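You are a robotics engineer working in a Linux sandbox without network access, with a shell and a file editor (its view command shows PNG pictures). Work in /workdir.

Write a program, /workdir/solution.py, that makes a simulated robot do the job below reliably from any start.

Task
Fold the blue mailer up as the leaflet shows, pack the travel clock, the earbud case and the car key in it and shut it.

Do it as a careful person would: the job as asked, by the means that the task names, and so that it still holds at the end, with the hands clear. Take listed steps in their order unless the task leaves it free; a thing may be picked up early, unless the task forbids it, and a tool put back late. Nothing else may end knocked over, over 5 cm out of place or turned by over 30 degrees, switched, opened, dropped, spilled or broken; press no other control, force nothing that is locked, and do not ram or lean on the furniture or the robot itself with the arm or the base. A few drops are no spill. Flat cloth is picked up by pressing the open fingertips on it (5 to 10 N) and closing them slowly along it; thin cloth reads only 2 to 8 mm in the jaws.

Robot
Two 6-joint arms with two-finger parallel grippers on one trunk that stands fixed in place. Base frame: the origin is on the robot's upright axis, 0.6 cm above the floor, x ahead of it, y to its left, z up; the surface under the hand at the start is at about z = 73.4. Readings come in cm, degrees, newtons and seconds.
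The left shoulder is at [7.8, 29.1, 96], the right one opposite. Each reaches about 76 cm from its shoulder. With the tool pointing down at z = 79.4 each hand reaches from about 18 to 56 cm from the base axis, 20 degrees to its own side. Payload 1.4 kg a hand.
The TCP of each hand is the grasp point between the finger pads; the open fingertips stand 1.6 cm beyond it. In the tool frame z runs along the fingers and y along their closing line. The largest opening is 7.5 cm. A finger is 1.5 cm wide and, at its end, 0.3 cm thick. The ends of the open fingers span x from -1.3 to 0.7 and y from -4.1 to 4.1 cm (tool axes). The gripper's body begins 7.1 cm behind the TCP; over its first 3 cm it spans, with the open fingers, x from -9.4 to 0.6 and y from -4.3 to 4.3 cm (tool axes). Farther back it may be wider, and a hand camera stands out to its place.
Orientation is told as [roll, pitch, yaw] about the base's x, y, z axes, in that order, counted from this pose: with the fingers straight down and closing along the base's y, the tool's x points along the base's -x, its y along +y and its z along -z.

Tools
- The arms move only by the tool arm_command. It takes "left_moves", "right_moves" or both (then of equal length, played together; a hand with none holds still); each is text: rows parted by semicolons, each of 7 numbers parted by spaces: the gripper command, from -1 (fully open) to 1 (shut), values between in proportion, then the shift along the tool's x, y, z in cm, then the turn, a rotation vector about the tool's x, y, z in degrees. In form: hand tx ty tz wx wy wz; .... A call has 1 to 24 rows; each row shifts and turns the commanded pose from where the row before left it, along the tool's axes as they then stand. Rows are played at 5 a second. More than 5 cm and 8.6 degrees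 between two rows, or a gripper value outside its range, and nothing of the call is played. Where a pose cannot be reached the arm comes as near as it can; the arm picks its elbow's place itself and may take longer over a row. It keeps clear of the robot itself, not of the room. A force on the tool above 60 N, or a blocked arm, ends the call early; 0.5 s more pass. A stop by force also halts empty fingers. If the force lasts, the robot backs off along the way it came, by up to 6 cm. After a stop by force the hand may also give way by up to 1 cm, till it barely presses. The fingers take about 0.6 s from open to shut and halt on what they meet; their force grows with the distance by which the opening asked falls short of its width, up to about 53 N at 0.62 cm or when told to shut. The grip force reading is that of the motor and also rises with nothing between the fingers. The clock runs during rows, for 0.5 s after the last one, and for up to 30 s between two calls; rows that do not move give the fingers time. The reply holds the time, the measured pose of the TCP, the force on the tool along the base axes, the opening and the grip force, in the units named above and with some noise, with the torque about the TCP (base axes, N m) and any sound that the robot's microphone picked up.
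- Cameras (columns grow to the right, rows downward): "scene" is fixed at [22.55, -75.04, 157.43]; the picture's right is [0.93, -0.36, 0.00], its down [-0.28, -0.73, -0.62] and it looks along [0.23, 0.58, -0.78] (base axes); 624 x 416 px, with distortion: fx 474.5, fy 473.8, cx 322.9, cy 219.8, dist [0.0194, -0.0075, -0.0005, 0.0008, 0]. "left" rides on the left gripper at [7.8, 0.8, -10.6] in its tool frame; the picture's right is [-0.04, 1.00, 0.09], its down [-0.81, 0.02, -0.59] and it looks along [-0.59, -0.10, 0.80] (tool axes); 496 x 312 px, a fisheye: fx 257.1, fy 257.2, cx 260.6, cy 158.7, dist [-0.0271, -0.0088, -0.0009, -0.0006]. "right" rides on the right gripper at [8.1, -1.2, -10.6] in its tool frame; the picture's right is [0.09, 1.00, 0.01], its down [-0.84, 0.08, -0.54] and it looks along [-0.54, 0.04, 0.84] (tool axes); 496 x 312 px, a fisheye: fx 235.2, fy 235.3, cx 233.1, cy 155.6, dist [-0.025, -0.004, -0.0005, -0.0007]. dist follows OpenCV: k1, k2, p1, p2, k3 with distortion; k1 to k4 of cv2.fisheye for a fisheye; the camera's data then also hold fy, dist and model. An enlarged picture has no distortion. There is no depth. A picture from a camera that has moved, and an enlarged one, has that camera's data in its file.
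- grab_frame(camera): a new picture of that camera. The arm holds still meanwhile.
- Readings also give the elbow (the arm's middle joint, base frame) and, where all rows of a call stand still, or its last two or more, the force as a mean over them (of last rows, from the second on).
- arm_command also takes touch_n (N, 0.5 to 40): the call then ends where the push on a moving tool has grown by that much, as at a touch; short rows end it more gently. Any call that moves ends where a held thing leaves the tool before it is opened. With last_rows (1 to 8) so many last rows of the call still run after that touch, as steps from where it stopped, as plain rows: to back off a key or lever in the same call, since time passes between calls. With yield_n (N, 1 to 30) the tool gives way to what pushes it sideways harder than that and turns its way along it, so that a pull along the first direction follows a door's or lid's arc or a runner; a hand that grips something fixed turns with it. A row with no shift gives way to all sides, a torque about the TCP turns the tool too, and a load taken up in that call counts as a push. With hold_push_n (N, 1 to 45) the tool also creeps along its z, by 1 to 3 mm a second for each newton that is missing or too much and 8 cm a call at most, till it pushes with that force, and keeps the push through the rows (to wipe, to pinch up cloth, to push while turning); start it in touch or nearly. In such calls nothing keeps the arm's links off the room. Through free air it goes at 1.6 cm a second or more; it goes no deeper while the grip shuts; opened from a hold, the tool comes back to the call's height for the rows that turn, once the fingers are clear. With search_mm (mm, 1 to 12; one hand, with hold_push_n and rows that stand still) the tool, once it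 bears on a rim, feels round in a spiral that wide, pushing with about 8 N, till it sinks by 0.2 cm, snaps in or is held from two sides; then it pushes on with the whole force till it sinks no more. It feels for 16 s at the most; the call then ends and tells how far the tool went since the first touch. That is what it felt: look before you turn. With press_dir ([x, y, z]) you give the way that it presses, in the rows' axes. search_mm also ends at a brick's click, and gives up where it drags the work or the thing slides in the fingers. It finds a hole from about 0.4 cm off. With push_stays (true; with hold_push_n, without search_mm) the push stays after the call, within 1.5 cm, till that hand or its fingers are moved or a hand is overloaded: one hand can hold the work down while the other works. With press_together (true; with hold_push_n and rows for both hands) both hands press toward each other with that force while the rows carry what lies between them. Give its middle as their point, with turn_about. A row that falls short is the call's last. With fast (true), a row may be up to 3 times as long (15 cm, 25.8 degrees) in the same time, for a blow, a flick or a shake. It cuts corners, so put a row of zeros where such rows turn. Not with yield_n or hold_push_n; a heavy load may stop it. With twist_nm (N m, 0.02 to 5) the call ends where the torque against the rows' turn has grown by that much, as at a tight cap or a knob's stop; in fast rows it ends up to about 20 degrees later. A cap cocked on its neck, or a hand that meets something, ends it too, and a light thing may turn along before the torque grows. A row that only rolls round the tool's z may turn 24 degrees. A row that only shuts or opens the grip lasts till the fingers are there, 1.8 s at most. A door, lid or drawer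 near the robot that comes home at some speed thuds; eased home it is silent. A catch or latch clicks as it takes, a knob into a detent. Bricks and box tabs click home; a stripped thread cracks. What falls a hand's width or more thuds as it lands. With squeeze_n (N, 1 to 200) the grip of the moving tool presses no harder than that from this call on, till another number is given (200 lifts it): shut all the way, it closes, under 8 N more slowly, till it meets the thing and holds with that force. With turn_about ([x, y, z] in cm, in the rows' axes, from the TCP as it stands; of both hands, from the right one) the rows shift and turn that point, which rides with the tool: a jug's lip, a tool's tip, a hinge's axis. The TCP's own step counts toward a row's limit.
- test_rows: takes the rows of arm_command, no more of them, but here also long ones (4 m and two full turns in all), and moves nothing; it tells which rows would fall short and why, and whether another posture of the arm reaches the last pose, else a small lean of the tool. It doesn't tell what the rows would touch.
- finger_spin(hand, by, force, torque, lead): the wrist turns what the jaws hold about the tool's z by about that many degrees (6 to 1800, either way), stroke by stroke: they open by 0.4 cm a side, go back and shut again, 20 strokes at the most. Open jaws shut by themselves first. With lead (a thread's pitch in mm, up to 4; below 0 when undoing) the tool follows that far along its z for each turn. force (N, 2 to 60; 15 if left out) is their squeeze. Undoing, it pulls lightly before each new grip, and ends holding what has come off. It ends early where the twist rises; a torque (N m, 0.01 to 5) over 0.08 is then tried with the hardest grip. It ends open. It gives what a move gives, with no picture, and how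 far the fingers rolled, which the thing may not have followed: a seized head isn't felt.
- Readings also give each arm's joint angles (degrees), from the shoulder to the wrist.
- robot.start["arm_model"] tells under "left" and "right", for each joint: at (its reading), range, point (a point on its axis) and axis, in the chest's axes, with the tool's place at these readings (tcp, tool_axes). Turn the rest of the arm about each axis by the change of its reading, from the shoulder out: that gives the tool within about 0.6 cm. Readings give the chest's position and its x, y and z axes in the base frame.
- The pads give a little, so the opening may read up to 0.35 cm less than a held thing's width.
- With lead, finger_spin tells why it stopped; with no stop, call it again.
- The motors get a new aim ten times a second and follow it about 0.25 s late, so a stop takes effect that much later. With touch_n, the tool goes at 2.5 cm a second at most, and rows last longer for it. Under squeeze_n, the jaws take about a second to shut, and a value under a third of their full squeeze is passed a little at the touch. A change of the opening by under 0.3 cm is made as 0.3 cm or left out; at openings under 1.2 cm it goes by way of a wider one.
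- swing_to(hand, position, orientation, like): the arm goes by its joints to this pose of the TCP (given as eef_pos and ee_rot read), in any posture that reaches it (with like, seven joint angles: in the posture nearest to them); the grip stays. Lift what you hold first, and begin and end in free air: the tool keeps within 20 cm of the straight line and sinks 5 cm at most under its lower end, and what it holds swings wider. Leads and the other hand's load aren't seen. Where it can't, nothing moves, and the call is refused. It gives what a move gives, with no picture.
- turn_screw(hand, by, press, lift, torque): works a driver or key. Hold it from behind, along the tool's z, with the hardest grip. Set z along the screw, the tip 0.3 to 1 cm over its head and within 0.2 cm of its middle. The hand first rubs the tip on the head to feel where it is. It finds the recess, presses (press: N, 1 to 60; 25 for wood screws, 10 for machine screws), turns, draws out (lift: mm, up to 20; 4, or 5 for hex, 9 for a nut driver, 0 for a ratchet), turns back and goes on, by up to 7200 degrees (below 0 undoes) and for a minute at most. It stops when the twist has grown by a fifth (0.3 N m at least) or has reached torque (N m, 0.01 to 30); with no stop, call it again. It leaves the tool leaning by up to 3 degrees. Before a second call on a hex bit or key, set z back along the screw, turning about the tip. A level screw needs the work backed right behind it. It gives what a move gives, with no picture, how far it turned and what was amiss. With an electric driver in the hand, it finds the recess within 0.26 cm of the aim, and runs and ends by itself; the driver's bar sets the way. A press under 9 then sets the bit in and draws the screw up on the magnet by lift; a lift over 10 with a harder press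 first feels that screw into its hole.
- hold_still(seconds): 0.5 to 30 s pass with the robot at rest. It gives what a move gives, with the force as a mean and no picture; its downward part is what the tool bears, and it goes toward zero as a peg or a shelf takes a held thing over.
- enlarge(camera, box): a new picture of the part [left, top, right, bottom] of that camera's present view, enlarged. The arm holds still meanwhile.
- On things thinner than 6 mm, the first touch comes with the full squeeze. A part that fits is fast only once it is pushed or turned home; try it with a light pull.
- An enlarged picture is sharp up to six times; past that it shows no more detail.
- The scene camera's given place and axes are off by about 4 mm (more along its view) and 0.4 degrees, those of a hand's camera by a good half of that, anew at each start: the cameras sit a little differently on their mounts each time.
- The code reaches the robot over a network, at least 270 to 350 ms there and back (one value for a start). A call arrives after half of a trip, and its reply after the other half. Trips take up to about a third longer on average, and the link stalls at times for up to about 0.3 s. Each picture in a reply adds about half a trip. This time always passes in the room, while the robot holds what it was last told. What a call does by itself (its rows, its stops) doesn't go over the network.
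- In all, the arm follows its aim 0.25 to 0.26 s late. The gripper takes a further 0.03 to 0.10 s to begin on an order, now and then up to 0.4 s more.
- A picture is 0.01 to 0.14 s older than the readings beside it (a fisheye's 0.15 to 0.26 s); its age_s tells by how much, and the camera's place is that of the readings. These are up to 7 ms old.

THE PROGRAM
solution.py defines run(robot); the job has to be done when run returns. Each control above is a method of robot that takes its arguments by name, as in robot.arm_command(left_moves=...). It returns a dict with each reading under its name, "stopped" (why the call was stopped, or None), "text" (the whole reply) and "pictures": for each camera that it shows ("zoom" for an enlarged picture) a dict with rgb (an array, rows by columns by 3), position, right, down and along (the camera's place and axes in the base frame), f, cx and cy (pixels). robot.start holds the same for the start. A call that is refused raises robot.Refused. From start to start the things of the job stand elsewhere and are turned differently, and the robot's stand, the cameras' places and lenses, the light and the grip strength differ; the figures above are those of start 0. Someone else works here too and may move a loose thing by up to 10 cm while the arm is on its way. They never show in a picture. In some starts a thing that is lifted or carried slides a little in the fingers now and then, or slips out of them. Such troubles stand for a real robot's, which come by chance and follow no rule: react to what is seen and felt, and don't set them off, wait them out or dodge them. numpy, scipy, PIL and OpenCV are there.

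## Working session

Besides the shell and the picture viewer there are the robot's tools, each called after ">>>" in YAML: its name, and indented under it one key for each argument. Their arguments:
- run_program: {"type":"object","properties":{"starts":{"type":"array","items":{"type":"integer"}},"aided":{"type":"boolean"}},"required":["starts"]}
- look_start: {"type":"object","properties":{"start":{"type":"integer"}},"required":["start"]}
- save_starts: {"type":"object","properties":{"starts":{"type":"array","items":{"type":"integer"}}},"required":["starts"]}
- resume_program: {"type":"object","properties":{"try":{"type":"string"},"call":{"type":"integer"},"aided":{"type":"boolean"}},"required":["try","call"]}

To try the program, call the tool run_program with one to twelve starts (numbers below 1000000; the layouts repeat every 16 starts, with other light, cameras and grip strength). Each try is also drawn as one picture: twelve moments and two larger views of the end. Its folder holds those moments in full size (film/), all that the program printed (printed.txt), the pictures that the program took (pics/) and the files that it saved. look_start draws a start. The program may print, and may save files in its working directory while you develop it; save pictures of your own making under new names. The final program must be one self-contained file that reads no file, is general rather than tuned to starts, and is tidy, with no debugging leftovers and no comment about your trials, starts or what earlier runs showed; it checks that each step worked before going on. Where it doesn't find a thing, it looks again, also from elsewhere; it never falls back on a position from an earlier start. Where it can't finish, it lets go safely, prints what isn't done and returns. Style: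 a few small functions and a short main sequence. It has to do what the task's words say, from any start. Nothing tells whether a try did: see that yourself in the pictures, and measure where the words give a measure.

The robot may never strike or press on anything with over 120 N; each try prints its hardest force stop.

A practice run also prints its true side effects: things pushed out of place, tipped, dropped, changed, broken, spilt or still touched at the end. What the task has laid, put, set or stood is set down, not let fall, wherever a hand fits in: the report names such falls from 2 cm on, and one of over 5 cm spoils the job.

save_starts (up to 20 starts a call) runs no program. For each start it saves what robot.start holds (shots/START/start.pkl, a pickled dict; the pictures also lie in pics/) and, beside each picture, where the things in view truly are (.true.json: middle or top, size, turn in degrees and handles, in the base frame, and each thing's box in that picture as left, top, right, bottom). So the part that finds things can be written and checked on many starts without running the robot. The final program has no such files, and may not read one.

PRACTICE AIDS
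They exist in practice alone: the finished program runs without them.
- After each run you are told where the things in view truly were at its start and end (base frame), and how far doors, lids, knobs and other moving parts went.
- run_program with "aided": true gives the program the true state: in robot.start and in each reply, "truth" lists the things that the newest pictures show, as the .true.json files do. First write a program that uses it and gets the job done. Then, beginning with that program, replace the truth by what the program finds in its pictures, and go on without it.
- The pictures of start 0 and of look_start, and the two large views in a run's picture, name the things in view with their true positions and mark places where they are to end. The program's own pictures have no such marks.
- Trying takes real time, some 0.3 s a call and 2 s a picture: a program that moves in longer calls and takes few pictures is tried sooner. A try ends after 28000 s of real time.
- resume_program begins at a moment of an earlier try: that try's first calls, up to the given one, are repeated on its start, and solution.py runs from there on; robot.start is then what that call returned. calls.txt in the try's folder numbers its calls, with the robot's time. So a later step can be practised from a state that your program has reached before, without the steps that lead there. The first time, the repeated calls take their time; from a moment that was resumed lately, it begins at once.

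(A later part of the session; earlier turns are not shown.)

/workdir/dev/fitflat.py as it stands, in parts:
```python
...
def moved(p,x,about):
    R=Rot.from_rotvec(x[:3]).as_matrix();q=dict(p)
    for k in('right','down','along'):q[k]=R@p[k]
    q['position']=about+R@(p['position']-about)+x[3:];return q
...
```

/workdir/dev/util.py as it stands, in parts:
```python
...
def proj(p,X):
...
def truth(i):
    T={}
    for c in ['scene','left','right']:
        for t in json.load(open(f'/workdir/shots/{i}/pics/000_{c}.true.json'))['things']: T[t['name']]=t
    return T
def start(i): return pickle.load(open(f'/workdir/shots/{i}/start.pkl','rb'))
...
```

```bash
cd /workdir && cat > dev/kin.py <<'E'
import numpy as np, pickle, cv2
from scipy.spatial.transform import Rotation as Rot
from scipy.optimize import least_squares
HANDS = ('left', 'right')
DOWN = np.diag([-1., 1, -1])
MIR = np.diag([1., -1, 1, 1])
LO = np.array([-148, -88, 22, -88, 2, -118.]); HI = np.array([173, 118, 175, 88, 178, 118.])
def mk(p, R=np.eye(3)):
    T = np.eye(4); T[:3, :3] = R; T[:3, 3] = p; return T
def rv(w): return cv2.Rodrigues(np.radians(np.asarray(w, float)))[0]
def vr(R): return Rot.from_matrix(R).as_rotvec(degrees=True)
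def rot(ax, d): return Rot.from_euler(ax, d, degrees=True).as_matrix()
def about(p, w):
    R = rv(w); return mk(p - R @ np.asarray(p, float), R)
def inv(T): return np.linalg.inv(T)
def unit(v): return np.asarray(v, float) / np.linalg.norm(v)
def app(T, p): return np.asarray(p, float) @ T[:3, :3].T + T[:3, 3]
def read_pose(r, h): return mk(r[h + '_eef_pos'], rot('xyz', r[h + '_ee_rot']) @ DOWN)
def ik(h, T):
    if h == 'right': T = MIR @ T @ MIR
    x, z = T[:3, 0], T[:3, 2]
    w = T[:3, 3] - 16.63 * z - 4.39 * x - [6, 30, 96]
    a = np.arctan2(w[1], w[0]); out = np.array([np.cos(a), np.sin(a), 0]); side = np.array([-out[1], out[0], 0])
    pitch = np.arctan2(z @ out, z[2]) % (2 * np.pi)
    ax5 = -out * np.cos(pitch) + [0, 0, np.sin(pitch)]
    r, up = w @ out - 2 - 7.4 * np.sin(pitch), w[2] - 7.4 * np.cos(pitch)
    c = (r * r + up * up - 26.4 ** 2 - 25.22 ** 2) / (2 * 26.4 * 25.22)
    bend = np.arccos(np.clip(c, -1, 1)) - max(c - 1, 0)
    q2 = np.arctan2(r, up) - np.arctan2(25.22 * np.sin(bend), 26.4 + 25.22 * np.cos(bend)); q3 = bend + np.arctan2(6, 24.5)
    return np.degrees([-a, q2, q3, pitch - q2 - q3, np.arccos(np.clip(-z @ side, -1, 1)), np.arctan2(-ax5 @ T[:3, 1], -ax5 @ x)])
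def margin(h, T):
    q = ik(h, T); return min((q - LO).min(), (HI - q).min())
REST = np.array([0, 0, 90, 90, 90, 0.])
AXES = np.array([[0, 0, -1], [0, 1, 0], [0, 1, 0], [0, 1, 0], [1, 0, 0], [0, 0, 1.]])
PIV = np.array([[6, 30, 96], [8, 30, 96], [8, 30, 122.4], [32.5, 30, 128.4], [32.5, 30, 121], [32.5, 30, 121]])
MASS = [(0, (6, 30, 96)), (1.4, (8, 30, 109)), (1., (20, 30, 127)), (.45, (35, 30, 122)), (.4, (32.5, 30, 118)), (.6, (32, 30, 113))]
def fk(h, q):
    T = np.eye(4); ax = []; pv = []; cm = []
    for a, p, d, (m, c) in zip(AXES, PIV, q - REST, MASS):
        T = T @ about(p, a * d); ax.append(T[:3, :3] @ a); pv.append(app(T, p)); cm.append(m * np.r_[app(T, c), 1])
    cm = np.cumsum(np.array(cm)[::-1], 0)[::-1]; lever = cm[:, :3] - cm[:, 3:] * pv; ax = np.array(ax)
    load = .0981 * (lever[:, 0] * ax[:, 1] - lever[:, 1] * ax[:, 0])
    T = T @ mk([28.11, 30, 104.37], DOWN)
    return (MIR @ T @ MIR if h == 'right' else T), load
def true_pose(h, T, th):
    q = ik(h, T); F, load = fk(h, q)
    return mk(th[12:15]) @ about([30, 0, 80], th[15:18]) @ fk(h, q + th[:6] + th[6:12] * load)[0] @ inv(F) @ T
def interp(A, B, s): return mk(A[:3, 3] + s * (B[:3, 3] - A[:3, 3]), A[:3, :3] @ rv(s * vr(A[:3, :3].T @ B[:3, :3])))
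def diff(A, B): return np.r_[B[:3, 3] - A[:3, 3], vr(B[:3, :3] @ A[:3, :3].T)]
E
cat > /tmp/t.py <<'E'
import sys; sys.path.insert(0,'dev')
from fitflat import *
from kin import *
np.set_printoptions(suppress=True,linewidth=200,precision=2)
D=pickle.load(open('/tmp/calfit.pkl','rb'))
print(np.abs([diff(d[1],fk(d[0],ik(d[0],d[1]))[0]) for d in D]).max(0), np.abs([diff(d[1],fk(d[0],d[2])[0]) for d in D]).max(0))
TH={}
for h in HANDS:
    E=[d for d in D if d[0]==h and d[7][3:].max()<.2 and d[5]<.5]
    def res(x,ret=0):
        out=[];o2=[]
        for d in E:
            C=true_pose(h,d[1],x)@mk(x[18:21],rv(x[21:24]));e=diff(d[1],C);xx=np.r_[np.radians(e[3:]),e[:3]]
            X,tg,n=d[6];out.append(np.sum((proj(moved(d[8],xx,d[1][:3,3]),X[::3])-tg[::3])*n[::3],1));o2.append((xx-d[3])*[57,57,57,10,10,10])
        return np.array(o2) if ret else np.r_[np.concatenate(out),4*x/np.r_[[2]*6,[.3,.3,.3,1,1,1],[1]*6,[.2]*6]]
    r=least_squares(res,np.zeros(24),max_nfev=12);TH[h]=np.round(r.x,3).tolist();print(r.x.reshape(-1,6),res(r.x,1).std(0))
open('dev/th8.py','w').write('TH=%r\n'%TH)
E
python3 /tmp/t.py
cat > dev/exp.py <<'E'
np.set_printoptions(suppress=True, linewidth=200, precision=2)
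PIVOTS={'back wall':(0,5.9),'front wall':(0,-5.9),'left outer wall':(-9.83,0),'right outer wall':(9.83,0)}
SHORT={'front wall':'F','back wall':'B','lid':'lid','tuck flap':'flap'}
for n in('left','right'): SHORT.update({n+' front ear':n[0]+'fe',n+' back ear':n[0]+'be',n+' outer wall':n[0]+'o',n+' wall top':n[0]+'t',n+' inner wall':n[0]+'i',n+' lid wing':n[0]+'w'})
class X:
    def __init__(s, robot):
        s.robot = robot; s.r = robot.start; s.cmd = {h: read_pose(s.r, h) for h in HANDS}; s.g = {h: 1 - 2 * min(s.r[h + '_finger_gap'], 7.5) / 7.5 for h in HANDS}; s.th = {h: np.array(TH[h]) for h in HANDS}
        s.g = {h: float(np.clip(v,-1,1)) for h, v in s.g.items()}
        s.cam = robot.grab_frame(camera='scene')['pictures']['scene']; s.M = None; s.z = None; s.n = 0
    def look(s, tag='', size=110, at=(0, 4, 3), cams=()):
        T = {}
        if s.M is None: rs = [s.robot.grab_frame(camera='scene')]
        else:
            c = s.cam; d = app(s.M, at) - c['position']; x = c['cx'] + c['f'] * (d @ c['right']) / (d @ c['along']); y = c['cy'] + c['f'] * (d @ c['down']) / (d @ c['along'])
            rs = [s.robot.enlarge(camera='scene', box=[x - size, y - size / 1.5, x + size, y + size / 1.5])]
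        rs += [s.robot.grab_frame(camera=c) for c in cams]
        for r in rs:
            for t in r['truth']: T[t['name']] = t
        if 'blue mailer' in T:
            m = T['blue mailer']; A = [(0, 0)]; B = [m['centre'][:2]]; yaw = m['yaw']
            for n, p in PIVOTS.items():
                if 'blue mailer ' + n in T: A.append(p); B.append(T['blue mailer ' + n]['pivot'][:2])
            A = np.array(A) @ [1, 1j]; B = np.array(B) @ [1, 1j]
            r = np.sum((B - B.mean()) * np.conj(A - A.mean())) + 40 * np.exp(1j * np.radians(yaw)); r /= abs(r); c = B.mean() - r * A.mean()
            if s.z is None: s.z = (m['centre'][2] + sum(m['foot_top_z'])) / 3
            s.M = mk([c.real, c.imag, s.z], rot('z', np.degrees(np.angle(r))))
            print('LOOK', tag, s.M[:2, 3], m['centre'][2], '%.1f' % np.degrees(np.angle(r)), 'tilt', m['tilt'], end=' ')
        else: print('LOOK', tag, end=' ')
        s.T = T; s.ang = {SHORT[n[12:]]: t['now'] for n, t in T.items() if 'now' in t}
        print(' '.join('%s=%.0f' % kv for kv in sorted(s.ang.items()) if abs(kv[1]) > .6))
    def tool(s, p, z, x, tip=(0, 0, 0)):
        """box-frame pose whose tool point `tip` is at p"""
        z = unit(z); y = unit(np.cross(z, x)); return mk(p, np.c_[np.cross(y, z), y, z]) @ mk(-np.asarray(tip, float))
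    def tocmd(s, h, W):
        C = W
        for _ in range(3): C = C @ inv(true_pose(h, C, s.th[h])) @ W
        return C
    def now(s, h): return inv(s.M) @ true_pose(h, read_pose(s.r, h), s.th[h])
    def rows(s, h, path, g, step, turn):
        A = s.cmd[h]; out = []
        for B in path:
            if isinstance(B, tuple): B, g = B
            B = s.tocmd(h, s.M @ B); e = diff(A, B); n = max(1, int(np.ceil(max(np.linalg.norm(e[:3]) / step, np.linalg.norm(e[3:]) / turn))))
            out += [(interp(A, B, (k + 1) / n), g) for k in range(n)]; A = B
        m = min(margin(h, T) for T, _ in out)
        if m < 0: raise Exception('unreachable %s %s' % (h, min(((margin(h, T), list(ik(h, T).round())) for T, _ in out))))
        return out
    def go(s, h, path, g=None, step=3, turn=8, wait=0, say=None, **k): return s.both({h: path}, {h: g}, step, turn, wait, say, **k)
    def both(s, paths, gs={}, step=3, turn=8, wait=0, say=None, **k):
        R = {h: s.rows(h, p if isinstance(p, list) else [p], s.g[h] if gs.get(h) is None else gs[h], step, turn) for h, p in paths.items()}
        n = max(map(len, R.values())) + wait
        for h in R: R[h] += [R[h][-1]] * (n - len(R[h]))
        for i in range(0, n, 24):
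            a = {}
            for h in R:
                t = []
                for T, g in R[h][i:i + 24]:
                    D = inv(s.cmd[h]) @ T; t.append(' '.join('%.4f' % v for v in [g, *D[:3, 3], *vr(D[:3, :3])])); s.cmd[h] = T; s.g[h] = g
                a[h + '_moves'] = '; '.join(t)
            s.r = r = s.robot.arm_command(**a, **k)
            extra = [l for l in r['text'].split('\n') if not l.startswith(('clock', 'left_', 'right_', 'chest', 'left joints', 'right joints'))]
            if extra or r['stopped']: print('   !!', r['stopped'], extra)
            if r['stopped']:
                for h in R: s.cmd[h] = read_pose(r, h)
                break
        if say:
            for h in R: print('  ', say, h[0], 'tip', app(s.now(h), [-.3, 0, 1.6]), 'lag', diff(s.cmd[h], read_pose(r, h)), 'F', r[h + '_ft_force'], 'gap', r[h + '_finger_gap'])
        return r
    def swing(s, h, P):
        C = s.tocmd(h, s.M @ P); s.r = s.robot.swing_to(hand=h, position=C[:3, 3].tolist(), orientation=Rot.from_matrix(C[:3, :3] @ DOWN).as_euler('xyz', degrees=True).tolist(), like=np.insert(ik(h, C), 2, 0).tolist()); s.cmd[h] = C
TIP = (-.3, 0, 1.6)
def cs(a): return np.cos(np.radians(a)), np.sin(np.radians(a))
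E
cat > dev/e1.py <<'E'
def run(robot):
    x = X(robot); x.look('start'); t = x.tool
    hold = lambda z: t([-4, 3, z], [.4, 0, -1], [0, -1, 0], TIP)
    x.go('left', [hold(15), hold(2)], g=1, say='hover')
    for z in (1, .6, .3, 0, -.5, -1, -1.5): x.go('left', hold(z), wait=2, say='z%.1f' % z)
    print(x.r.get('truth', [])[:1])
    hook = lambda v, z: t([4, v, z], [0, .5, -1], [1, 0, 0], TIP)
    x.go('right', [hook(-14, 15), hook(-14, 2)], g=1, say='hover')
    for z in (.6, .3, 0, -.2): x.go('right', hook(-13.5, z), wait=2, say='z%.1f' % z)
    for v in (-12.6, -12.2, -11.8, -11.4): x.go('right', hook(v, -.1), wait=2, say='v%.1f' % v)
    x.look('pushed', 50, (4, -10, 0), ['right'])
    for a in (5, 10, 20, 30):
        c, s = cs(a); x.go('right', hook(-5.9 - 5.5 * c, 5.5 * s), step=.3, say='a%d' % a); x.look(a, 50, (4, -10, 0))
    for a in (45, 60, 90, 110, 130):
        x.go('right', [hook(-5.9 - 5 * cs(b)[0] - .4, 5 * cs(b)[1] - .2) for b in range(20, a + 1, 5)], say='a%d' % a); x.look(a, 70, (0, -8, 0))
        x.go('right', [hook(-5.9 - 5 * cs(b)[0] - .4, 5 * cs(b)[1] - .2) for b in range(a, 9, -5)]); x.look('released', 70, (0, -8, 0))
E
cat dev/kin.py dev/th8.py dev/exp.py dev/e1.py > solution.py
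cat > dev/mont.py <<'E'
import sys,glob,numpy as np,cv2
from PIL import Image
run=sorted(glob.glob('/workdir/runs/%s*'%sys.argv[1]))[-1] if sys.argv[1]!='last' else sorted(glob.glob('/workdir/runs/*'))[-1]
fs=sorted(glob.glob(run+'/pics/*%s.png'%sys.argv[2]));n=len(fs);fs=eval('fs[%s]'%sys.argv[3]) if ',' not in sys.argv[3] else [fs[int(i)] for i in sys.argv[3].split(',') if i]
cols=int(sys.argv[4]) if len(sys.argv)>4 else 3;w=int(sys.argv[5]) if len(sys.argv)>5 else 480;hh=w*2//3
ims=[]
for f in fs:
    im=np.array(Image.open(f).convert('RGB').resize((w,hh),Image.LANCZOS));im=(255*(im/255.)**.7).astype(np.uint8);cv2.putText(im,f.split('/')[-1][:-4],(3,14),0,.5,(255,255,0));ims.append(im)
while len(ims)%cols: ims.append(ims[0]*0)
Image.fromarray(np.vstack([np.hstack(ims[i:i+cols]) for i in range(0,len(ims),cols)])).save('/workdir/pics/a.png');print(run,n)
E
```

```text
[0. 0. 0. 0. 0. 0.] [0.07 0.08 0.07 0.13 0.12 0.1 ]
[[-0.65  1.7  -1.91  5.24 -0.15  0.44]
 [-0.    0.03 -0.    0.54  0.41  0.13]
 [ 1.32 -0.04  0.28 -0.46 -1.58 -0.52]
 [-0.18  0.23  0.21 -0.22 -0.03 -0.02]] [0.17 0.18 0.15 1.41 1.34 1.17]
[[-0.52  0.12  0.59 -2.83 -2.67 -0.15]
 [-0.    0.1  -0.06  0.26  0.64  0.31]
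 [-0.65 -0.22  0.67  0.31 -1.6  -0.37]
 [-0.05 -0.13 -0.15  0.   -0.2   0.01]] [0.22 0.19 0.23 0.9  1.77 1.03]
```

>>> run_program:
  starts: [8]
  aided: true

```text
start 8: the program crashed; ended at 14 s after 10 calls; force stops 0; side effects: lp box is still touched; picture: runs/006_start8/film.png
truly, at the start (base frame, cm): blue mailer middle [40.1, 9.6, 73.5], turned -112.0 degrees; travel clock middle [52.6, 41.3, 74.2], turned -87.0 degrees; blue mailer inside top [40.5, 9.4, 73.7], turned -112.0 degrees; earbud case middle [25.8, 42.6, 74.5], turned -94.0 degrees; car key middle [44.0, -30.2, 74.2], turned -148.0 degrees; blue mailer left front ear middle [36.5, 24.2, 73.5], turned to -0.0 degrees (shut 90.0, open 0.0); blue mailer left wall top middle [46.4, 24.8, 73.5], turned to 0.0 degrees (shut 90.0, open 0.0); blue mailer left inner wall middle [47.7, 28.0, 73.5], turned to 0.0 degrees (shut 90.0, open 0.0); blue mailer left outer wall middle [45.1, 21.6, 73.5], turned to -0.0 degrees (shut 90.0, open 0.0); blue mailer front wall middle [31.8, 13.0, 73.5], turned to 0.0 degrees (shut 90.0, open 0.0); blue mailer left back ear middle [53.0, 17.4, 73.5], turned to 0.0 degrees (shut 90.0, open 0.0); blue mailer right inner wall middle [32.6, -8.9, 73.5], turned to 0.0 degrees (shut 90.0, open 0.0); blue mailer right front ear middle [27.3, 1.7, 73.5], turned to -0.0 degrees (shut 90.0, open 0.0); blue mailer back wall middle [48.5, 6.1, 73.5], turned to -0.0 degrees (shut 90.0, open 0.0); blue mailer right wall top middle [33.9, -5.7, 73.5], turned to 0.0 degrees (shut 90.0, open 0.0); blue mailer right outer wall middle [35.2, -2.5, 73.5], turned to -0.0 degrees (shut 90.0, open 0.0)
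truly, at the end (base frame, cm): blue mailer middle [40.1, 9.6, 73.5], turned -112.0 degrees; travel clock middle [52.6, 41.3, 74.2], turned -87.0 degrees; blue mailer inside top [40.5, 9.4, 73.7], turned -112.0 degrees; earbud case middle [25.8, 42.6, 74.5], turned -94.0 degrees; car key middle [44.0, -30.2, 74.2], turned -148.0 degrees; blue mailer back wall middle [48.5, 6.1, 73.5], turned to 0.0 degrees (shut 90.0, open 0.0); blue mailer left outer wall middle [45.1, 21.6, 73.5], turned to 0.0 degrees (shut 90.0, open 0.0); blue mailer left back ear middle [53.0, 17.4, 73.5], turned to 0.0 degrees (shut 90.0, open 0.0); blue mailer left wall top middle [46.4, 24.8, 73.5], turned to -0.0 degrees (shut 90.0, open 0.0); blue mailer front wall middle [31.8, 13.0, 73.5], turned to 0.0 degrees (shut 90.0, open 0.0); blue mailer left front ear middle [36.5, 24.2, 73.5], turned to 0.0 degrees (shut 90.0, open 0.0); blue mailer left inner wall middle [47.7, 28.0, 73.5], turned to -0.0 degrees (shut 90.0, open 0.0); blue mailer lid middle [56.7, 2.7, 73.5], turned to -0.0 degrees (shut 90.0, open 0.0); blue mailer left lid wing middle [61.0, 12.9, 73.5], turned to 0.0 degrees (shut 90.0, open 0.0); blue mailer right outer wall middle [35.2, -2.5, 73.5], turned to 0.0 degrees (shut 90.0, open 0.0); blue mailer right back ear middle [43.8, -5.0, 73.5], turned to 0.0 degrees (shut 90.0, open 0.0)
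truly, parts that move: blue mailer left front ear turns from 90 (shut) to 0 (open) degrees: -0 at the start, -0 to -0 on the way, 0 at the end; blue mailer left wall top turns from 90 (shut) to 0 (open) degrees: 0 at the start, 0 to 0 on the way, -0 at the end; blue mailer left inner wall turns from 90 (shut) to 0 (open) degrees: 0 at the start, 0 to 0 on the way, -0 at the end; blue mailer left outer wall turns from 90 (shut) to 0 (open) degrees: -0 at the start, -0 to -0 on the way, 0 at the end; blue mailer front wall turns from 90 (shut) to 0 (open) degrees: 0 at the start, 0 to 0 on the way, 0 at the end; blue mailer left back ear turns from 90 (shut) to 0 (open) degrees: 0 at the start, 0 to 0 on the way, 0 at the end; blue mailer right inner wall turns from 90 (shut) to 0 (open) degrees: 0 at the start, 0 to 0 on the way, 0 at the end; blue mailer right front ear turns from 90 (shut) to 0 (open) degrees: -0 at the start, -0 to -0 on the way, -0 at the end
LOOK start [40.14  9.58] 73.5 -112.4 tilt 0 
   hover l tip [-4.23  3.06  2.38] lag [ 0.15  0.19  0.38  0.41 -0.02  0.43] F [-0.1, 0.1, 0.7] gap 0.0
   z1.0 l tip [-4.17  3.07  1.19] lag [ 0.13  0.12  0.19  0.41 -0.02  0.33] F [-0.9, 0.2, 1.5] gap 0.0
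   z0.6 l tip [-4.09  3.07  0.68] lag [ 0.1   0.04  0.08  0.41 -0.02  0.23] F [-0.1, 0.2, 0.1] gap 0.0
   z0.3 l tip [-4.07  3.01  0.41] lag [ 0.04  0.05  0.11  0.41 -0.02  0.23] F [-0.4, 0.7, 0.8] gap 0.0
   z0.0 l tip [-4.05  3.01  0.17] lag [ 0.03  0.03  0.18  0.41 -0.02  0.23] F [-0.5, 1.1, 3.8] gap 0.0
   z-0.5 l tip [-3.96  3.    0.08] lag [-0.01 -0.04  0.57  0.08  0.23  0.21] F [-0.6, 2.6, 8.7] gap 0.0
   z-1.0 l tip [-3.96  2.96 -0.02] lag [-0.04 -0.01  0.95 -0.34  0.51  0.47] F [1.0, 3.7, 14.3] gap 0.0
   z-1.5 l tip [-3.92  2.94 -0.14] lag [-0.07 -0.02  1.32 -0.63  0.85  0.55] F [1.8, 5.8, 20.3] gap 0.0
[{'name': 'blue mailer', 'centre': [40.1, 9.6, 73.5], 'size': [19.6, 11.8, 0.3], 'yaw': -112.0, 'tilt': 0, 'foot_top_z': [73.4, 73.7]}]
Traceback (most recent call last):
  File "solution.py", line 130, in run
    x.go('right', [hook(-14, 15), hook(-14, 2)], g=1, say='hover')
    ~~~~^^^^^^^^^^^^^^^^^^^^^^^^^^^^^^^^^^^^^^^^^^^^^^^^^^^^^^^^^^
  File "solution.py", line 98, in go
    def go(s, h, path, g=None, step=3, turn=8, wait=0, say=None, **k): return s.both({h: path}, {h: g}, step, turn, wait, say, **k)
                                                                              ~~~~~~^^^^^^^^^^^^^^^^^^^^^^^^^^^^^^^^^^^^^^^^^^^^^^^
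  File "solution.py", line 100, in both
    R = {h: s.rows(h, p if isinstance(p, list) else [p], s.g[h] if gs.get(h) is None else gs[h], step, turn) for h, p in paths.items()}
            ~~~~~~^^^^^^^^^^^^^^^^^^^^^^^^^^^^^^^^^^^^^^^^^^^^^^^^^^^^^^^^^^^^^^^^^^^^^^^^^^^^^^^^^^^^^^^^^^
  File "solution.py", line 96, in rows
    if m < 0: raise Exception('unreachable %s %s' % (h, min(((margin(h, T), list(ik(h, T).round())) for T, _ in out))))
              ^^^^^^^^^^^^^^^^^^^^^^^^^^^^^^^^^^^^^^^^^^^^^^^^^^^^^^^^^^^^^^^^^^^^^^^^^^^^^^^^^^^^^^^^^^^^^^^^^^^^^^^^^
Exception: unreachable right (np.float64(-7.866631898987521), [np.float64(73.0), np.float64(67.0), np.float64(22.0), np.float64(96.0), np.float64(118.0), np.float64(6.0)])
```

```bash
cd /workdir && cat > dev/mock.py <<'E'
import sys,runpy,io,contextlib; sys.path.insert(0,'/workdir/dev')
from util import *
from kin import *
class Mock:
    class Refused(Exception): pass
    def __init__(s,i): s.start=start(i); s.T={h:read_pose(s.start,h) for h in HANDS}; s.truth=list(truth(i).values()); s.n=0
    def rep(s):
        r=dict(s.start); r['truth']=s.truth; s.n+=1
        for h in HANDS: r[h+'_eef_pos']=s.T[h][:3,3]; r[h+'_ee_rot']=Rot.from_matrix(s.T[h][:3,:3]@DOWN).as_euler('xyz',degrees=True)
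        return r
    def arm_command(s,**k):
        for h in HANDS:
            for row in k.get(h+'_moves','').split(';'):
                if row.strip(): v=np.array(row.split(),float); s.T[h]=s.T[h]@mk(v[1:4],rv(v[4:]))
        return s.rep()
    def swing_to(s,hand,position,orientation,like=None): s.T[hand]=mk(position,rot('xyz',orientation)@DOWN); return s.rep()
    def __getattr__(s,n): return lambda **k: s.rep()
m=Mock(int(sys.argv[1]))
try:
    with contextlib.redirect_stdout(io.StringIO()): runpy.run_path('/workdir/solution.py')['run'](m)
    print('dry ok',m.n)
except Exception as e:
    import traceback; print([ (f.lineno,f.line[:90]) for f in traceback.extract_tb(e.__traceback__) if f.name=='run'],str(e).replace('np.float64',''))
E
sed -i 's/hook = lambda v, z: t(\[4, v, z\], \[0, .5, -1\], \[1, 0, 0\], TIP)/hook = lambda v, z: t([6, v, z], [-.25, .5, -1], [1, 0, 0], TIP)/' dev/e1.py
cat dev/kin.py dev/th8.py dev/exp.py dev/e1.py > solution.py; python3 dev/mock.py 8
for g in egl osmesa; do MUJOCO_GL=$g python3 -c "
import mujoco
m=mujoco.MjModel.from_xml_string('<mujoco><worldbody><geom size=\"1\"/></worldbody></mujoco>');r=mujoco.Renderer(m);d=mujoco.MjData(m);mujoco.mj_forward(m,d);r.update_scene(d);print('$g',r.render().shape)" 2>&1 | tail -1; done
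```

```text
dry ok 50
AttributeError: 'NoneType' object has no attribute 'eglQueryString'
AttributeError: 'NoneType' object has no attribute 'glGetError'
```

>>> run_program:
  starts: [8]
  aided: true

```text
start 8: the program ran to its end; ended at 70 s after 50 calls; force stops 0; side effects: lp box is still touched; picture: runs/007_start8/film.png
truly, at the start (base frame, cm): blue mailer middle [40.1, 9.6, 73.5], turned -112.0 degrees; travel clock middle [52.6, 41.3, 74.2], turned -87.0 degrees; blue mailer inside top [40.5, 9.4, 73.7], turned -112.0 degrees; earbud case middle [25.8, 42.6, 74.5], turned -94.0 degrees; car key middle [44.0, -30.2, 74.2], turned -148.0 degrees; blue mailer left front ear middle [36.5, 24.2, 73.5], turned to -0.0 degrees (shut 90.0, open 0.0); blue mailer left wall top middle [46.4, 24.8, 73.5], turned to 0.0 degrees (shut 90.0, open 0.0); blue mailer left inner wall middle [47.7, 28.0, 73.5], turned to 0.0 degrees (shut 90.0, open 0.0); blue mailer left outer wall middle [45.1, 21.6, 73.5], turned to -0.0 degrees (shut 90.0, open 0.0); blue mailer front wall middle [31.8, 13.0, 73.5], turned to 0.0 degrees (shut 90.0, open 0.0); blue mailer left back ear middle [53.0, 17.4, 73.5], turned to 0.0 degrees (shut 90.0, open 0.0); blue mailer right inner wall middle [32.6, -8.9, 73.5], turned to 0.0 degrees (shut 90.0, open 0.0); blue mailer right front ear middle [27.3, 1.7, 73.5], turned to -0.0 degrees (shut 90.0, open 0.0); blue mailer back wall middle [48.5, 6.1, 73.5], turned to -0.0 degrees (shut 90.0, open 0.0); blue mailer right wall top middle [33.9, -5.7, 73.5], turned to 0.0 degrees (shut 90.0, open 0.0); blue mailer right outer wall middle [35.2, -2.5, 73.5], turned to -0.0 degrees (shut 90.0, open 0.0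)
truly, at the end (base frame, cm): blue mailer middle [40.1, 9.5, 73.5], turned -112.0 degrees; travel clock middle [52.6, 41.3, 74.2], turned -87.0 degrees; blue mailer inside top [40.5, 9.4, 73.7], turned -112.0 degrees; earbud case middle [25.8, 42.6, 74.5], turned -94.0 degrees; car key middle [44.0, -30.2, 74.2], turned -148.0 degrees; blue mailer back wall middle [48.5, 6.1, 73.5], turned to 0.0 degrees (shut 90.0, open 0.0); blue mailer left outer wall middle [45.0, 21.5, 73.5], turned to 0.0 degrees (shut 90.0, open 0.0); blue mailer left back ear middle [52.9, 17.3, 73.5], turned to 0.0 degrees (shut 90.0, open 0.0); blue mailer left wall top middle [46.4, 24.8, 73.5], turned to -0.0 degrees (shut 90.0, open 0.0); blue mailer front wall middle [31.7, 13.0, 73.5], turned to -0.0 degrees (shut 90.0, open 0.0); blue mailer left front ear middle [36.4, 24.1, 73.5], turned to 0.0 degrees (shut 90.0, open 0.0); blue mailer left inner wall middle [47.7, 27.9, 73.5], turned to -0.0 degrees (shut 90.0, open 0.0); blue mailer lid middle [56.7, 2.7, 73.5], turned to -0.0 degrees (shut 90.0, open 0.0); blue mailer left lid wing middle [60.9, 12.9, 73.5], turned to 0.0 degrees (shut 90.0, open 0.0); blue mailer right front ear middle [27.2, 1.7, 73.5], turned to -0.0 degrees (shut 90.0, open 0.0); blue mailer right outer wall middle [35.1, -2.5, 73.5], turned to 0.0 degrees (shut 90.0, open 0.0)
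truly, parts that move: blue mailer left front ear turns from 90 (shut) to 0 (open) degrees: -0 at the start, -0 to -0 on the way, 0 at the end; blue mailer left wall top turns from 90 (shut) to 0 (open) degrees: 0 at the start, 0 to 0 on the way, -0 at the end; blue mailer left inner wall turns from 90 (shut) to 0 (open) degrees: 0 at the start, 0 to 0 on the way, -0 at the end; blue mailer left outer wall turns from 90 (shut) to 0 (open) degrees: -0 at the start, -0 to -0 on the way, 0 at the end; blue mailer front wall turns from 90 (shut) to 0 (open) degrees: 0 at the start, 0 to 0 on the way, -0 at the end; blue mailer left back ear turns from 90 (shut) to 0 (open) degrees: 0 at the start, 0 to 0 on the way, 0 at the end; blue mailer right inner wall turns from 90 (shut) to 0 (open) degrees: 0 at the start, 0 to 0 on the way, 0 at the end; blue mailer right front ear turns from 90 (shut) to 0 (open) degrees: -0 at the start, -0 to -0 on the way, -0 at the end
2.3 tilt 0 
   a5 r tip [  7.26 -10.88  13.61] lag [ 0.25 -1.6  13.06  0.48  0.69 -2.23] F [0.6, -0.1, -0.8] gap 0.0
LOOK 5 [40.12  9.56] 73.5 -112.3 tilt 0 
   a10 r tip [  7.21 -10.75  14.13] lag [ 0.32 -1.57 13.09  0.64  0.53 -2.25] F [1.3, 2.3, -0.3] gap 0.0
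LOOK 10 [40.12  9.54] 73.5 -112.3 tilt 0 
   a20 r tip [  7.28 -10.55  14.9 ] lag [ 0.25 -1.61 12.94  0.47  0.57 -2.14] F [0.6, 0.8, -0.6] gap 0.0
LOOK 20 [40.12  9.54] 73.5 -112.3 tilt 0 
   a30 r tip [  7.28 -10.54  14.9 ] lag [-0.13 -1.44 12.09  0.5   0.54 -2.13] F [0.3, -0.7, -1.3] gap 0.0
LOOK 30 [40.1   9.54] 73.5 -112.2 tilt 0 
   a45 r tip [ 7.49 -9.64 15.5 ] lag [-0.14 -1.66 12.1   0.51  0.4  -2.26] F [-0.6, 0.0, -0.1] gap 0.0
LOOK 45 [40.1   9.54] 73.5 -112.2 tilt 0 
LOOK released [40.1   9.52] 73.5 -112.1 tilt 0 
   !! None ['right hand out of reach, approached as far as the arm can: row 7 (row 7: the arm would meet the other arm; short by 0.3 cm and 0.0 degrees)']
   a60 r tip [ 7.4  -9.88 15.42] lag [-1.28 -1.08 11.27  0.56  0.33 -2.3 ] F [0.4, -0.3, -0.6] gap 0.0
LOOK 60 [40.1   9.52] 73.5 -112.1 tilt 0 
LOOK released [40.1   9.52] 73.5 -112.1 tilt 0 
   !! None ['right hand out of reach, approached as far as the arm can: row 14 (row 14: the arm would meet the other arm; short by 0.4 cm and 0.0 degrees)']
   a90 r tip [ 7.7  -8.06 16.08] lag [-2.02 -1.1  11.29  0.37  0.58 -2.38] F [0.6, 2.1, -0.6] gap 0.0
LOOK 90 [40.1   9.52] 73.5 -112.1 tilt 0 
LOOK released [40.1   9.52] 73.5 -112.1 tilt 0 
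   !! None ['right hand out of reach, approached as far as the arm can: row 16 (row 16: the arm would meet the other arm; short by 0.4 cm and 0.0 degrees)']
   a110 r tip [ 7.62 -8.16 16.23] lag [-3.63 -0.36 11.79  0.51  0.45 -2.34] F [0.9, 2.4, 0.0] gap 0.0
LOOK 110 [40.1   9.52] 73.5 -112.1 tilt 0 
   !! None ['right hand out of reach, approached as far as the arm can: row 6 (row 6: the arm would meet the other arm; short by 0.4 cm and 0.0 degrees)']
LOOK released [40.08  9.52] 73.5 -112.2 tilt 0 
   !! None ['right hand out of reach, approached as far as the arm can: row 1 (row 1: the arm would meet the other arm; short by 0.9 cm and 0.0 degrees)']
   a130 r tip [ 7.6  -9.79 16.49] lag [-6.44  0.79 12.99  0.83  0.6  -1.91] F [0.2, -0.6, -1.6] gap 0.0
LOOK 130 [40.08  9.52] 73.5 -112.2 tilt 0 
   !! None ['right hand out of reach, approached as far as the arm can: row 2 (row 2: the arm would meet the other arm; short by 0.4 cm and 0.0 degrees)']
LOOK released [40.08  9.52] 73.5 -112.2 tilt 0
```

```bash
cd /workdir && sed -n 11,32p runs/007*/printed.txt; python3 dev/mont.py last zoom 0:12 4 400
```

```text
   !! None ['right hand out of reach, approached as far as the arm can: row 17 (row 17: the arm would meet the other arm; short by 1.4 cm and 2.0 degrees)']
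   hover r tip [  7.1  -13.38  15.38] lag [ 0.44 -1.51 13.29  1.09  1.11 -2.53] F [-0.5, -2.6, 0.6] gap 0.0
   z0.6 r tip [  7.2  -13.01  14.01] lag [ 0.28 -1.55 13.33  0.79  1.09 -2.43] F [-0.3, 0.0, 0.7] gap 0.0
   z0.3 r tip [  7.09 -13.04  13.79] lag [ 0.3  -1.44 13.41  0.78  1.09 -2.43] F [-0.2, -0.1, 0.5] gap 0.0
   z0.0 r tip [  7.15 -13.03  13.43] lag [ 0.29 -1.51 13.35  0.78  1.09 -2.33] F [0.2, 0.4, 0.7] gap 0.0
   z-0.2 r tip [  7.18 -13.03  13.15] lag [ 0.27 -1.53 13.27  0.78  1.09 -2.33] F [0.2, 0.3, 0.2] gap 0.0
   v-12.6 r tip [  7.36 -12.1   12.94] lag [ 0.23 -1.69 12.97  0.41  1.07 -2.42] F [0.1, 3.1, -0.4] gap 0.0
   v-12.2 r tip [  7.26 -11.75  13.03] lag [ 0.21 -1.57 13.06  0.4   0.96 -2.43] F [-0.1, 2.0, -0.2] gap 0.0
   v-11.8 r tip [  7.32 -11.4   13.14] lag [ 0.14 -1.61 13.17  0.48  0.81 -2.43] F [0.3, 2.4, 0.8] gap 0.0
   v-11.4 r tip [  7.36 -10.89  13.09] lag [ 0.22 -1.69 13.12  0.47  0.7  -2.44] F [0.9, 0.6, 0.0] gap 0.0
LOOK pushed [40.12  9.56] 73.5 -112.3 tilt 0 
   a5 r tip [  7.26 -10.88  13.61] lag [ 0.25 -1.6  13.06  0.48  0.69 -2.23] F [0.6, -0.1, -0.8] gap 0.0
LOOK 5 [40.12  9.56] 73.5 -112.3 tilt 0 
   a10 r tip [  7.21 -10.75  14.13] lag [ 0.32 -1.57 13.09  0.64  0.53 -2.25] F [1.3, 2.3, -0.3] gap 0.0
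LOOK 10 [40.12  9.54] 73.5 -112.3 tilt 0 
   a20 r tip [  7.28 -10.55  14.9 ] lag [ 0.25 -1.61 12.94  0.47  0.57 -2.14] F [0.6, 0.8, -0.6] gap 0.0
LOOK 20 [40.12  9.54] 73.5 -112.3 tilt 0 
   a30 r tip [  7.28 -10.54  14.9 ] lag [-0.13 -1.44 12.09  0.5   0.54 -2.13] F [0.3, -0.7, -1.3] gap 0.0
LOOK 30 [40.1   9.54] 73.5 -112.2 tilt 0 
   a45 r tip [ 7.49 -9.64 15.5 ] lag [-0.14 -1.66 12.1   0.51  0.4  -2.26] F [-0.6, 0.0, -0.1] gap 0.0
LOOK 45 [40.1   9.54] 73.5 -112.2 tilt 0 
LOOK released [40.1   9.52] 73.5 -112.1 tilt 0 
/workdir/runs/007_start8 15
```

View /workdir/pics/a.png

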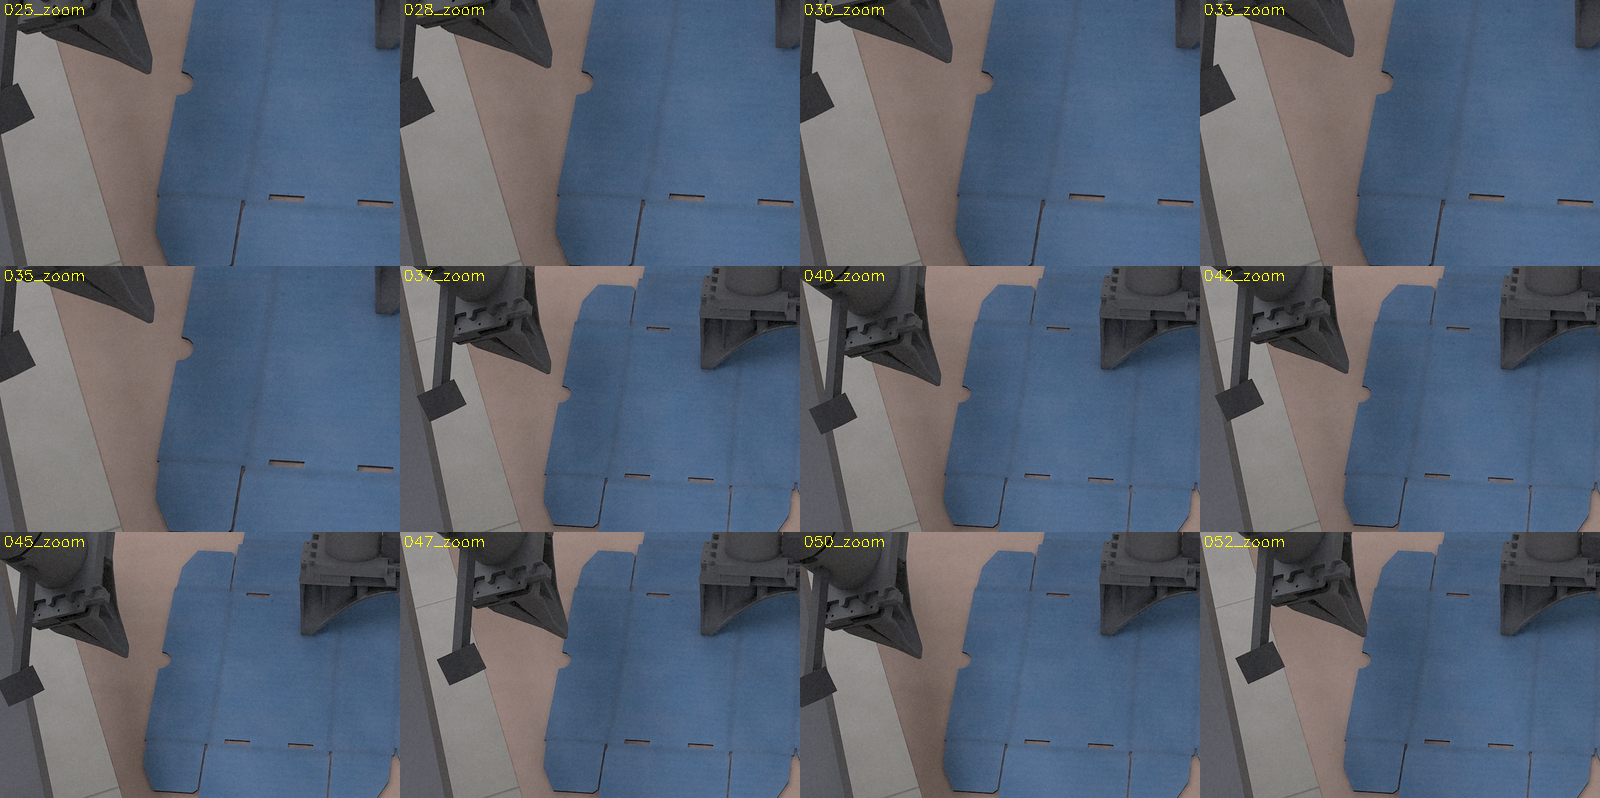

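```bash
cd /workdir && python3 - <<'E'
s=open('dev/exp.py').read()
s=s.replace("""            if r['stopped']:
""","""            if 'out of reach' in r['text']: raise Exception('short')
            if r['stopped']:
""")
open('dev/exp.py','w').write(s)
E
cat > dev/e1.py <<'E'
def run(robot):
    x = X(robot); x.look('start'); t = x.tool
    hold = lambda z: t([-8, -2, z], [.8, 0, -1], [0, -1, 0], TIP)
    x.go('left', [hold(15), hold(2), hold(-1.5)], g=1, wait=2, say='hover')
    print(robot.test_rows(right_moves='0 -10 30 0 0 0 0; 0 0 10 0 0 0 0; 0 0 10 0 0 0 0; 0 0 10 0 0 0 0'))
    hook = lambda v, z: t([7, v, z], [-.25, .5, -1], [1, 0, 0], TIP)
    x.go('right', [hook(-14, 15), hook(-14, 2)], g=1, say='hover')
    for z in (.3, 0, -.2): x.go('right', hook(-13.5, z), wait=2, say='z%.1f' % z)
    for v in (-12.2, -11.8, -11.4): x.go('right', hook(v, -.1), wait=2, say='v%.1f' % v)
    x.look('pushed', 50, (4, -10, 0), ['right'])
    for a in (5, 10, 20, 30):
        c, s = cs(a); x.go('right', hook(-5.9 - 5.5 * c, 5.5 * s), step=.3, say='a%d' % a); x.look(a, 50, (4, -10, 0))
    for a in (45, 60, 90, 110, 130):
        x.go('right', [hook(-5.9 - 5 * cs(b)[0] - .4, 5 * cs(b)[1] - .2) for b in range(20, a + 1, 5)], say='a%d' % a); x.look(a, 70, (0, -8, 0))
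        x.go('right', [hook(-5.9 - 5 * cs(b)[0] - .4, 5 * cs(b)[1] - .2) for b in range(a, 9, -5)]); x.look('released', 70, (0, -8, 0))
E
cat dev/kin.py dev/th8.py dev/exp.py dev/e1.py > solution.py; python3 dev/mock.py 8
```

```text
dry ok 42
```

>>> run_program:
  starts: [8]
  aided: true

```text
start 8: the program crashed; ended at 10 s after 5 calls; force stops 0; side effects: lp box is still touched; picture: runs/008_start8/film.png
truly, at the start (base frame, cm): blue mailer middle [40.1, 9.6, 73.5], turned -112.0 degrees; travel clock middle [52.6, 41.3, 74.2], turned -87.0 degrees; blue mailer inside top [40.5, 9.4, 73.7], turned -112.0 degrees; earbud case middle [25.8, 42.6, 74.5], turned -94.0 degrees; car key middle [44.0, -30.2, 74.2], turned -148.0 degrees; blue mailer left front ear middle [36.5, 24.2, 73.5], turned to -0.0 degrees (shut 90.0, open 0.0); blue mailer left wall top middle [46.4, 24.8, 73.5], turned to 0.0 degrees (shut 90.0, open 0.0); blue mailer left inner wall middle [47.7, 28.0, 73.5], turned to 0.0 degrees (shut 90.0, open 0.0); blue mailer left outer wall middle [45.1, 21.6, 73.5], turned to -0.0 degrees (shut 90.0, open 0.0); blue mailer front wall middle [31.8, 13.0, 73.5], turned to 0.0 degrees (shut 90.0, open 0.0); blue mailer left back ear middle [53.0, 17.4, 73.5], turned to 0.0 degrees (shut 90.0, open 0.0); blue mailer right inner wall middle [32.6, -8.9, 73.5], turned to 0.0 degrees (shut 90.0, open 0.0); blue mailer right front ear middle [27.3, 1.7, 73.5], turned to -0.0 degrees (shut 90.0, open 0.0); blue mailer back wall middle [48.5, 6.1, 73.5], turned to -0.0 degrees (shut 90.0, open 0.0); blue mailer right wall top middle [33.9, -5.7, 73.5], turned to 0.0 degrees (shut 90.0, open 0.0); blue mailer right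 outer wall middle [35.2, -2.5, 73.5], turned to -0.0 degrees (shut 90.0, open 0.0)
truly, at the end (base frame, cm): blue mailer middle [40.1, 9.5, 73.5], turned -112.0 degrees; travel clock middle [52.6, 41.3, 74.2], turned -87.0 degrees; blue mailer inside top [40.5, 9.4, 73.7], turned -112.0 degrees; earbud case middle [25.8, 42.6, 74.5], turned -94.0 degrees; car key middle [44.0, -30.2, 74.2], turned -148.0 degrees; blue mailer left outer wall middle [45.0, 21.6, 73.5], turned to 0.0 degrees (shut 90.0, open 0.0); blue mailer left front ear middle [36.5, 24.1, 73.5], turned to 0.0 degrees (shut 90.0, open 0.0); blue mailer left wall top middle [46.4, 24.8, 73.5], turned to -0.0 degrees (shut 90.0, open 0.0); blue mailer left inner wall middle [47.7, 28.0, 73.5], turned to -0.0 degrees (shut 90.0, open 0.0); blue mailer front wall middle [31.8, 13.0, 73.5], turned to 0.0 degrees (shut 90.0, open 0.0); blue mailer left back ear middle [53.0, 17.4, 73.5], turned to 0.0 degrees (shut 90.0, open 0.0); blue mailer right front ear middle [27.3, 1.7, 73.5], turned to 0.0 degrees (shut 90.0, open 0.0); blue mailer back wall middle [48.5, 6.1, 73.5], turned to -0.0 degrees (shut 90.0, open 0.0); blue mailer right outer wall middle [35.2, -2.5, 73.5], turned to 0.0 degrees (shut 90.0, open 0.0); blue mailer right wall top middle [33.9, -5.7, 73.5], turned to 0.0 degrees (shut 90.0, open 0.0); blue mailer left lid wing middle [61.0, 12.9, 73.5], turned to 0.0 degrees (shut 90.0, open 0.0)
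truly, parts that move: blue mailer left front ear turns from 90 (shut) to 0 (open) degrees: -0 at the start, -0 to -0 on the way, 0 at the end; blue mailer left wall top turns from 90 (shut) to 0 (open) degrees: 0 at the start, 0 to 0 on the way, -0 at the end; blue mailer left inner wall turns from 90 (shut) to 0 (open) degrees: 0 at the start, 0 to 0 on the way, -0 at the end; blue mailer left outer wall turns from 90 (shut) to 0 (open) degrees: -0 at the start, -0 to -0 on the way, 0 at the end; blue mailer front wall turns from 90 (shut) to 0 (open) degrees: 0 at the start, 0 to 0 on the way, 0 at the end; blue mailer left back ear turns from 90 (shut) to 0 (open) degrees: 0 at the start, 0 to 0 on the way, 0 at the end; blue mailer right inner wall turns from 90 (shut) to 0 (open) degrees: 0 at the start, 0 to 0 on the way, 0 at the end; blue mailer right front ear turns from 90 (shut) to 0 (open) degrees: -0 at the start, -0 to -0 on the way, 0 at the end
: [46.5, 25.1, 73.5], 'now': -0.0, 'shut_open': [90.0, 0.0]}, {'name': 'blue mailer front wall', 'centre': [31.8, 13.0, 73.5], 'moves': 'turns', 'axis': [0.38, 0.93, 0.0], 'pivot': [34.7, 11.8, 73.5], 'now': 0.0, 'shut_open': [90.0, 0.0]}, {'name': 'blue mailer left back ear', 'centre': [53.0, 17.4, 73.5], 'handles': [[53.4, 19.5, 73.5]], 'moves': 'turns', 'axis': [0.93, -0.38, 0.0], 'pivot': [52.2, 14.9, 73.5], 'now': 0.0, 'shut_open': [90.0, 0.0]}, {'name': 'blue mailer back wall', 'centre': [48.5, 6.1, 73.5], 'moves': 'turns', 'axis': [-0.38, -0.93, 0.0], 'pivot': [45.6, 7.3, 73.5], 'now': 0.0, 'shut_open': [90.0, 0.0]}, {'name': 'blue mailer left lid wing', 'centre': [61.0, 12.9, 73.5], 'handles': [[63.0, 14.6, 73.5]], 'moves': 'turns', 'axis': [0.93, -0.38, 0.0], 'pivot': [59.9, 10.9, 73.5], 'now': 0.0, 'shut_open':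 [90.0, 0.0]}, {'name': 'blue mailer right front ear', 'centre': [27.3, 1.7, 73.5], 'handles': [[26.8, -0.3, 73.5]], 'moves': 'turns', 'axis': [-0.93, 0.38, 0.0], 'pivot': [28.1, 4.2, 73.5], 'now': 0.0, 'shut_open': [90.0, 0.0]}, {'name': 'blue mailer right outer wall', 'centre': [35.2, -2.5, 73.5], 'moves': 'turns', 'axis': [-0.93, 0.38, 0.0], 'pivot': [36.4, 0.5, 73.5], 'now': 0.0, 'shut_open': [90.0, 0.0]}, {'name': 'blue mailer lid', 'centre': [56.7, 2.7, 73.5], 'moves': 'turns', 'axis': [-0.38, -0.93, 0.0], 'pivot': [51.4, 4.9, 73.5], 'now': -0.0, 'shut_open': [90.0, 0.0]}], 'pictures': {}}
   !! None ["right hand out of reach, approached as far as the arm can: row 19 (row 19: the arm would meet the robot's body; short by 1.4 cm and 0.0 degrees)"]
Traceback (most recent call last):
  File "solution.py", line 130, in run
    x.go('right', [hook(-14, 15), hook(-14, 2)], g=1, say='hover')
    ~~~~^^^^^^^^^^^^^^^^^^^^^^^^^^^^^^^^^^^^^^^^^^^^^^^^^^^^^^^^^^
  File "solution.py", line 98, in go
    def go(s, h, path, g=None, step=3, turn=8, wait=0, say=None, **k): return s.both({h: path}, {h: g}, step, turn, wait, say, **k)
                                                                              ~~~~~~^^^^^^^^^^^^^^^^^^^^^^^^^^^^^^^^^^^^^^^^^^^^^^^
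  File "solution.py", line 113, in both
    if 'out of reach' in r['text']: raise Exception('short')
                                    ^^^^^^^^^^^^^^^^^^^^^^^^
Exception: short
```

```bash
cd /workdir && sed -n 2,18p runs/008*/printed.txt | cut -c1-700; python3 dev/mont.py last zoom 0,2,4,9,13,14 3 400
```

```text
   hover l tip [-7.96 -2.   -0.06] lag [-0.03  0.    1.38 -1.27  1.11  0.97] F [3.7, 6.1, 13.7] gap 0.0
{'stopped': None, 'text': 'right hand would fall short: row 2, 3, 4 (row 2: joint 4 at its end (1 is at the shoulder); short by 8.9 cm and 0.0 degrees; no clear posture reaches the last pose from here)', 'right hand would fall short': 'row 2, 3, 4 (row 2: joint 4 at its end (1 is at the shoulder); short by 8.9 cm and 0.0 degrees; no clear posture reaches the last pose from here)', 'truth': [{'name': 'blue mailer', 'centre': [40.1, 9.6, 73.5], 'size': [19.6, 11.8, 0.3], 'yaw': -112.0, 'tilt': 0, 'foot_top_z': [73.4, 73.7]}, {'name': 'travel clock', 'centre': [52.6, 41.3, 74.2], 'size': [5.6, 5.6, 1.7], 'yaw': -87.0, 'tilt': 0, 'foot_top_z': [73.4, 75.1]}, {'name': 'blue mailer inside', 'top':
   !! None ["right hand out of reach, approached as far as the arm can: row 19 (row 19: the arm would meet the robot's body; short by 1.4 cm and 0.0 degrees)"]
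Traceback (most recent call last):
  File "solution.py", line 130, in run
    x.go('right', [hook(-14, 15), hook(-14, 2)], g=1, say='hover')
    ~~~~^^^^^^^^^^^^^^^^^^^^^^^^^^^^^^^^^^^^^^^^^^^^^^^^^^^^^^^^^^
  File "solution.py", line 98, in go
    def go(s, h, path, g=None, step=3, turn=8, wait=0, say=None, **k): return s.both({h: path}, {h: g}, step, turn, wait, say, **k)
                                                                              ~~~~~~^^^^^^^^^^^^^^^^^^^^^^^^^^^^^^^^^^^^^^^^^^^^^^^
  File "solution.py", line 113, in both
    if 'out of reach' in r['text']: raise Exception('short')
  File "/workdir/dev/mont.py", line 4, in <module>
    fs=sorted(glob.glob(run+'/pics/*%s.png'%sys.argv[2]));n=len(fs);fs=eval('fs[%s]'%sys.argv[3]) if ',' not in sys.argv[3] else [fs[int(i)] for i in sys.argv[3].split(',') if i]
                                                                                                                                  ~~^^^^^^^^
IndexError: list index out of range
```

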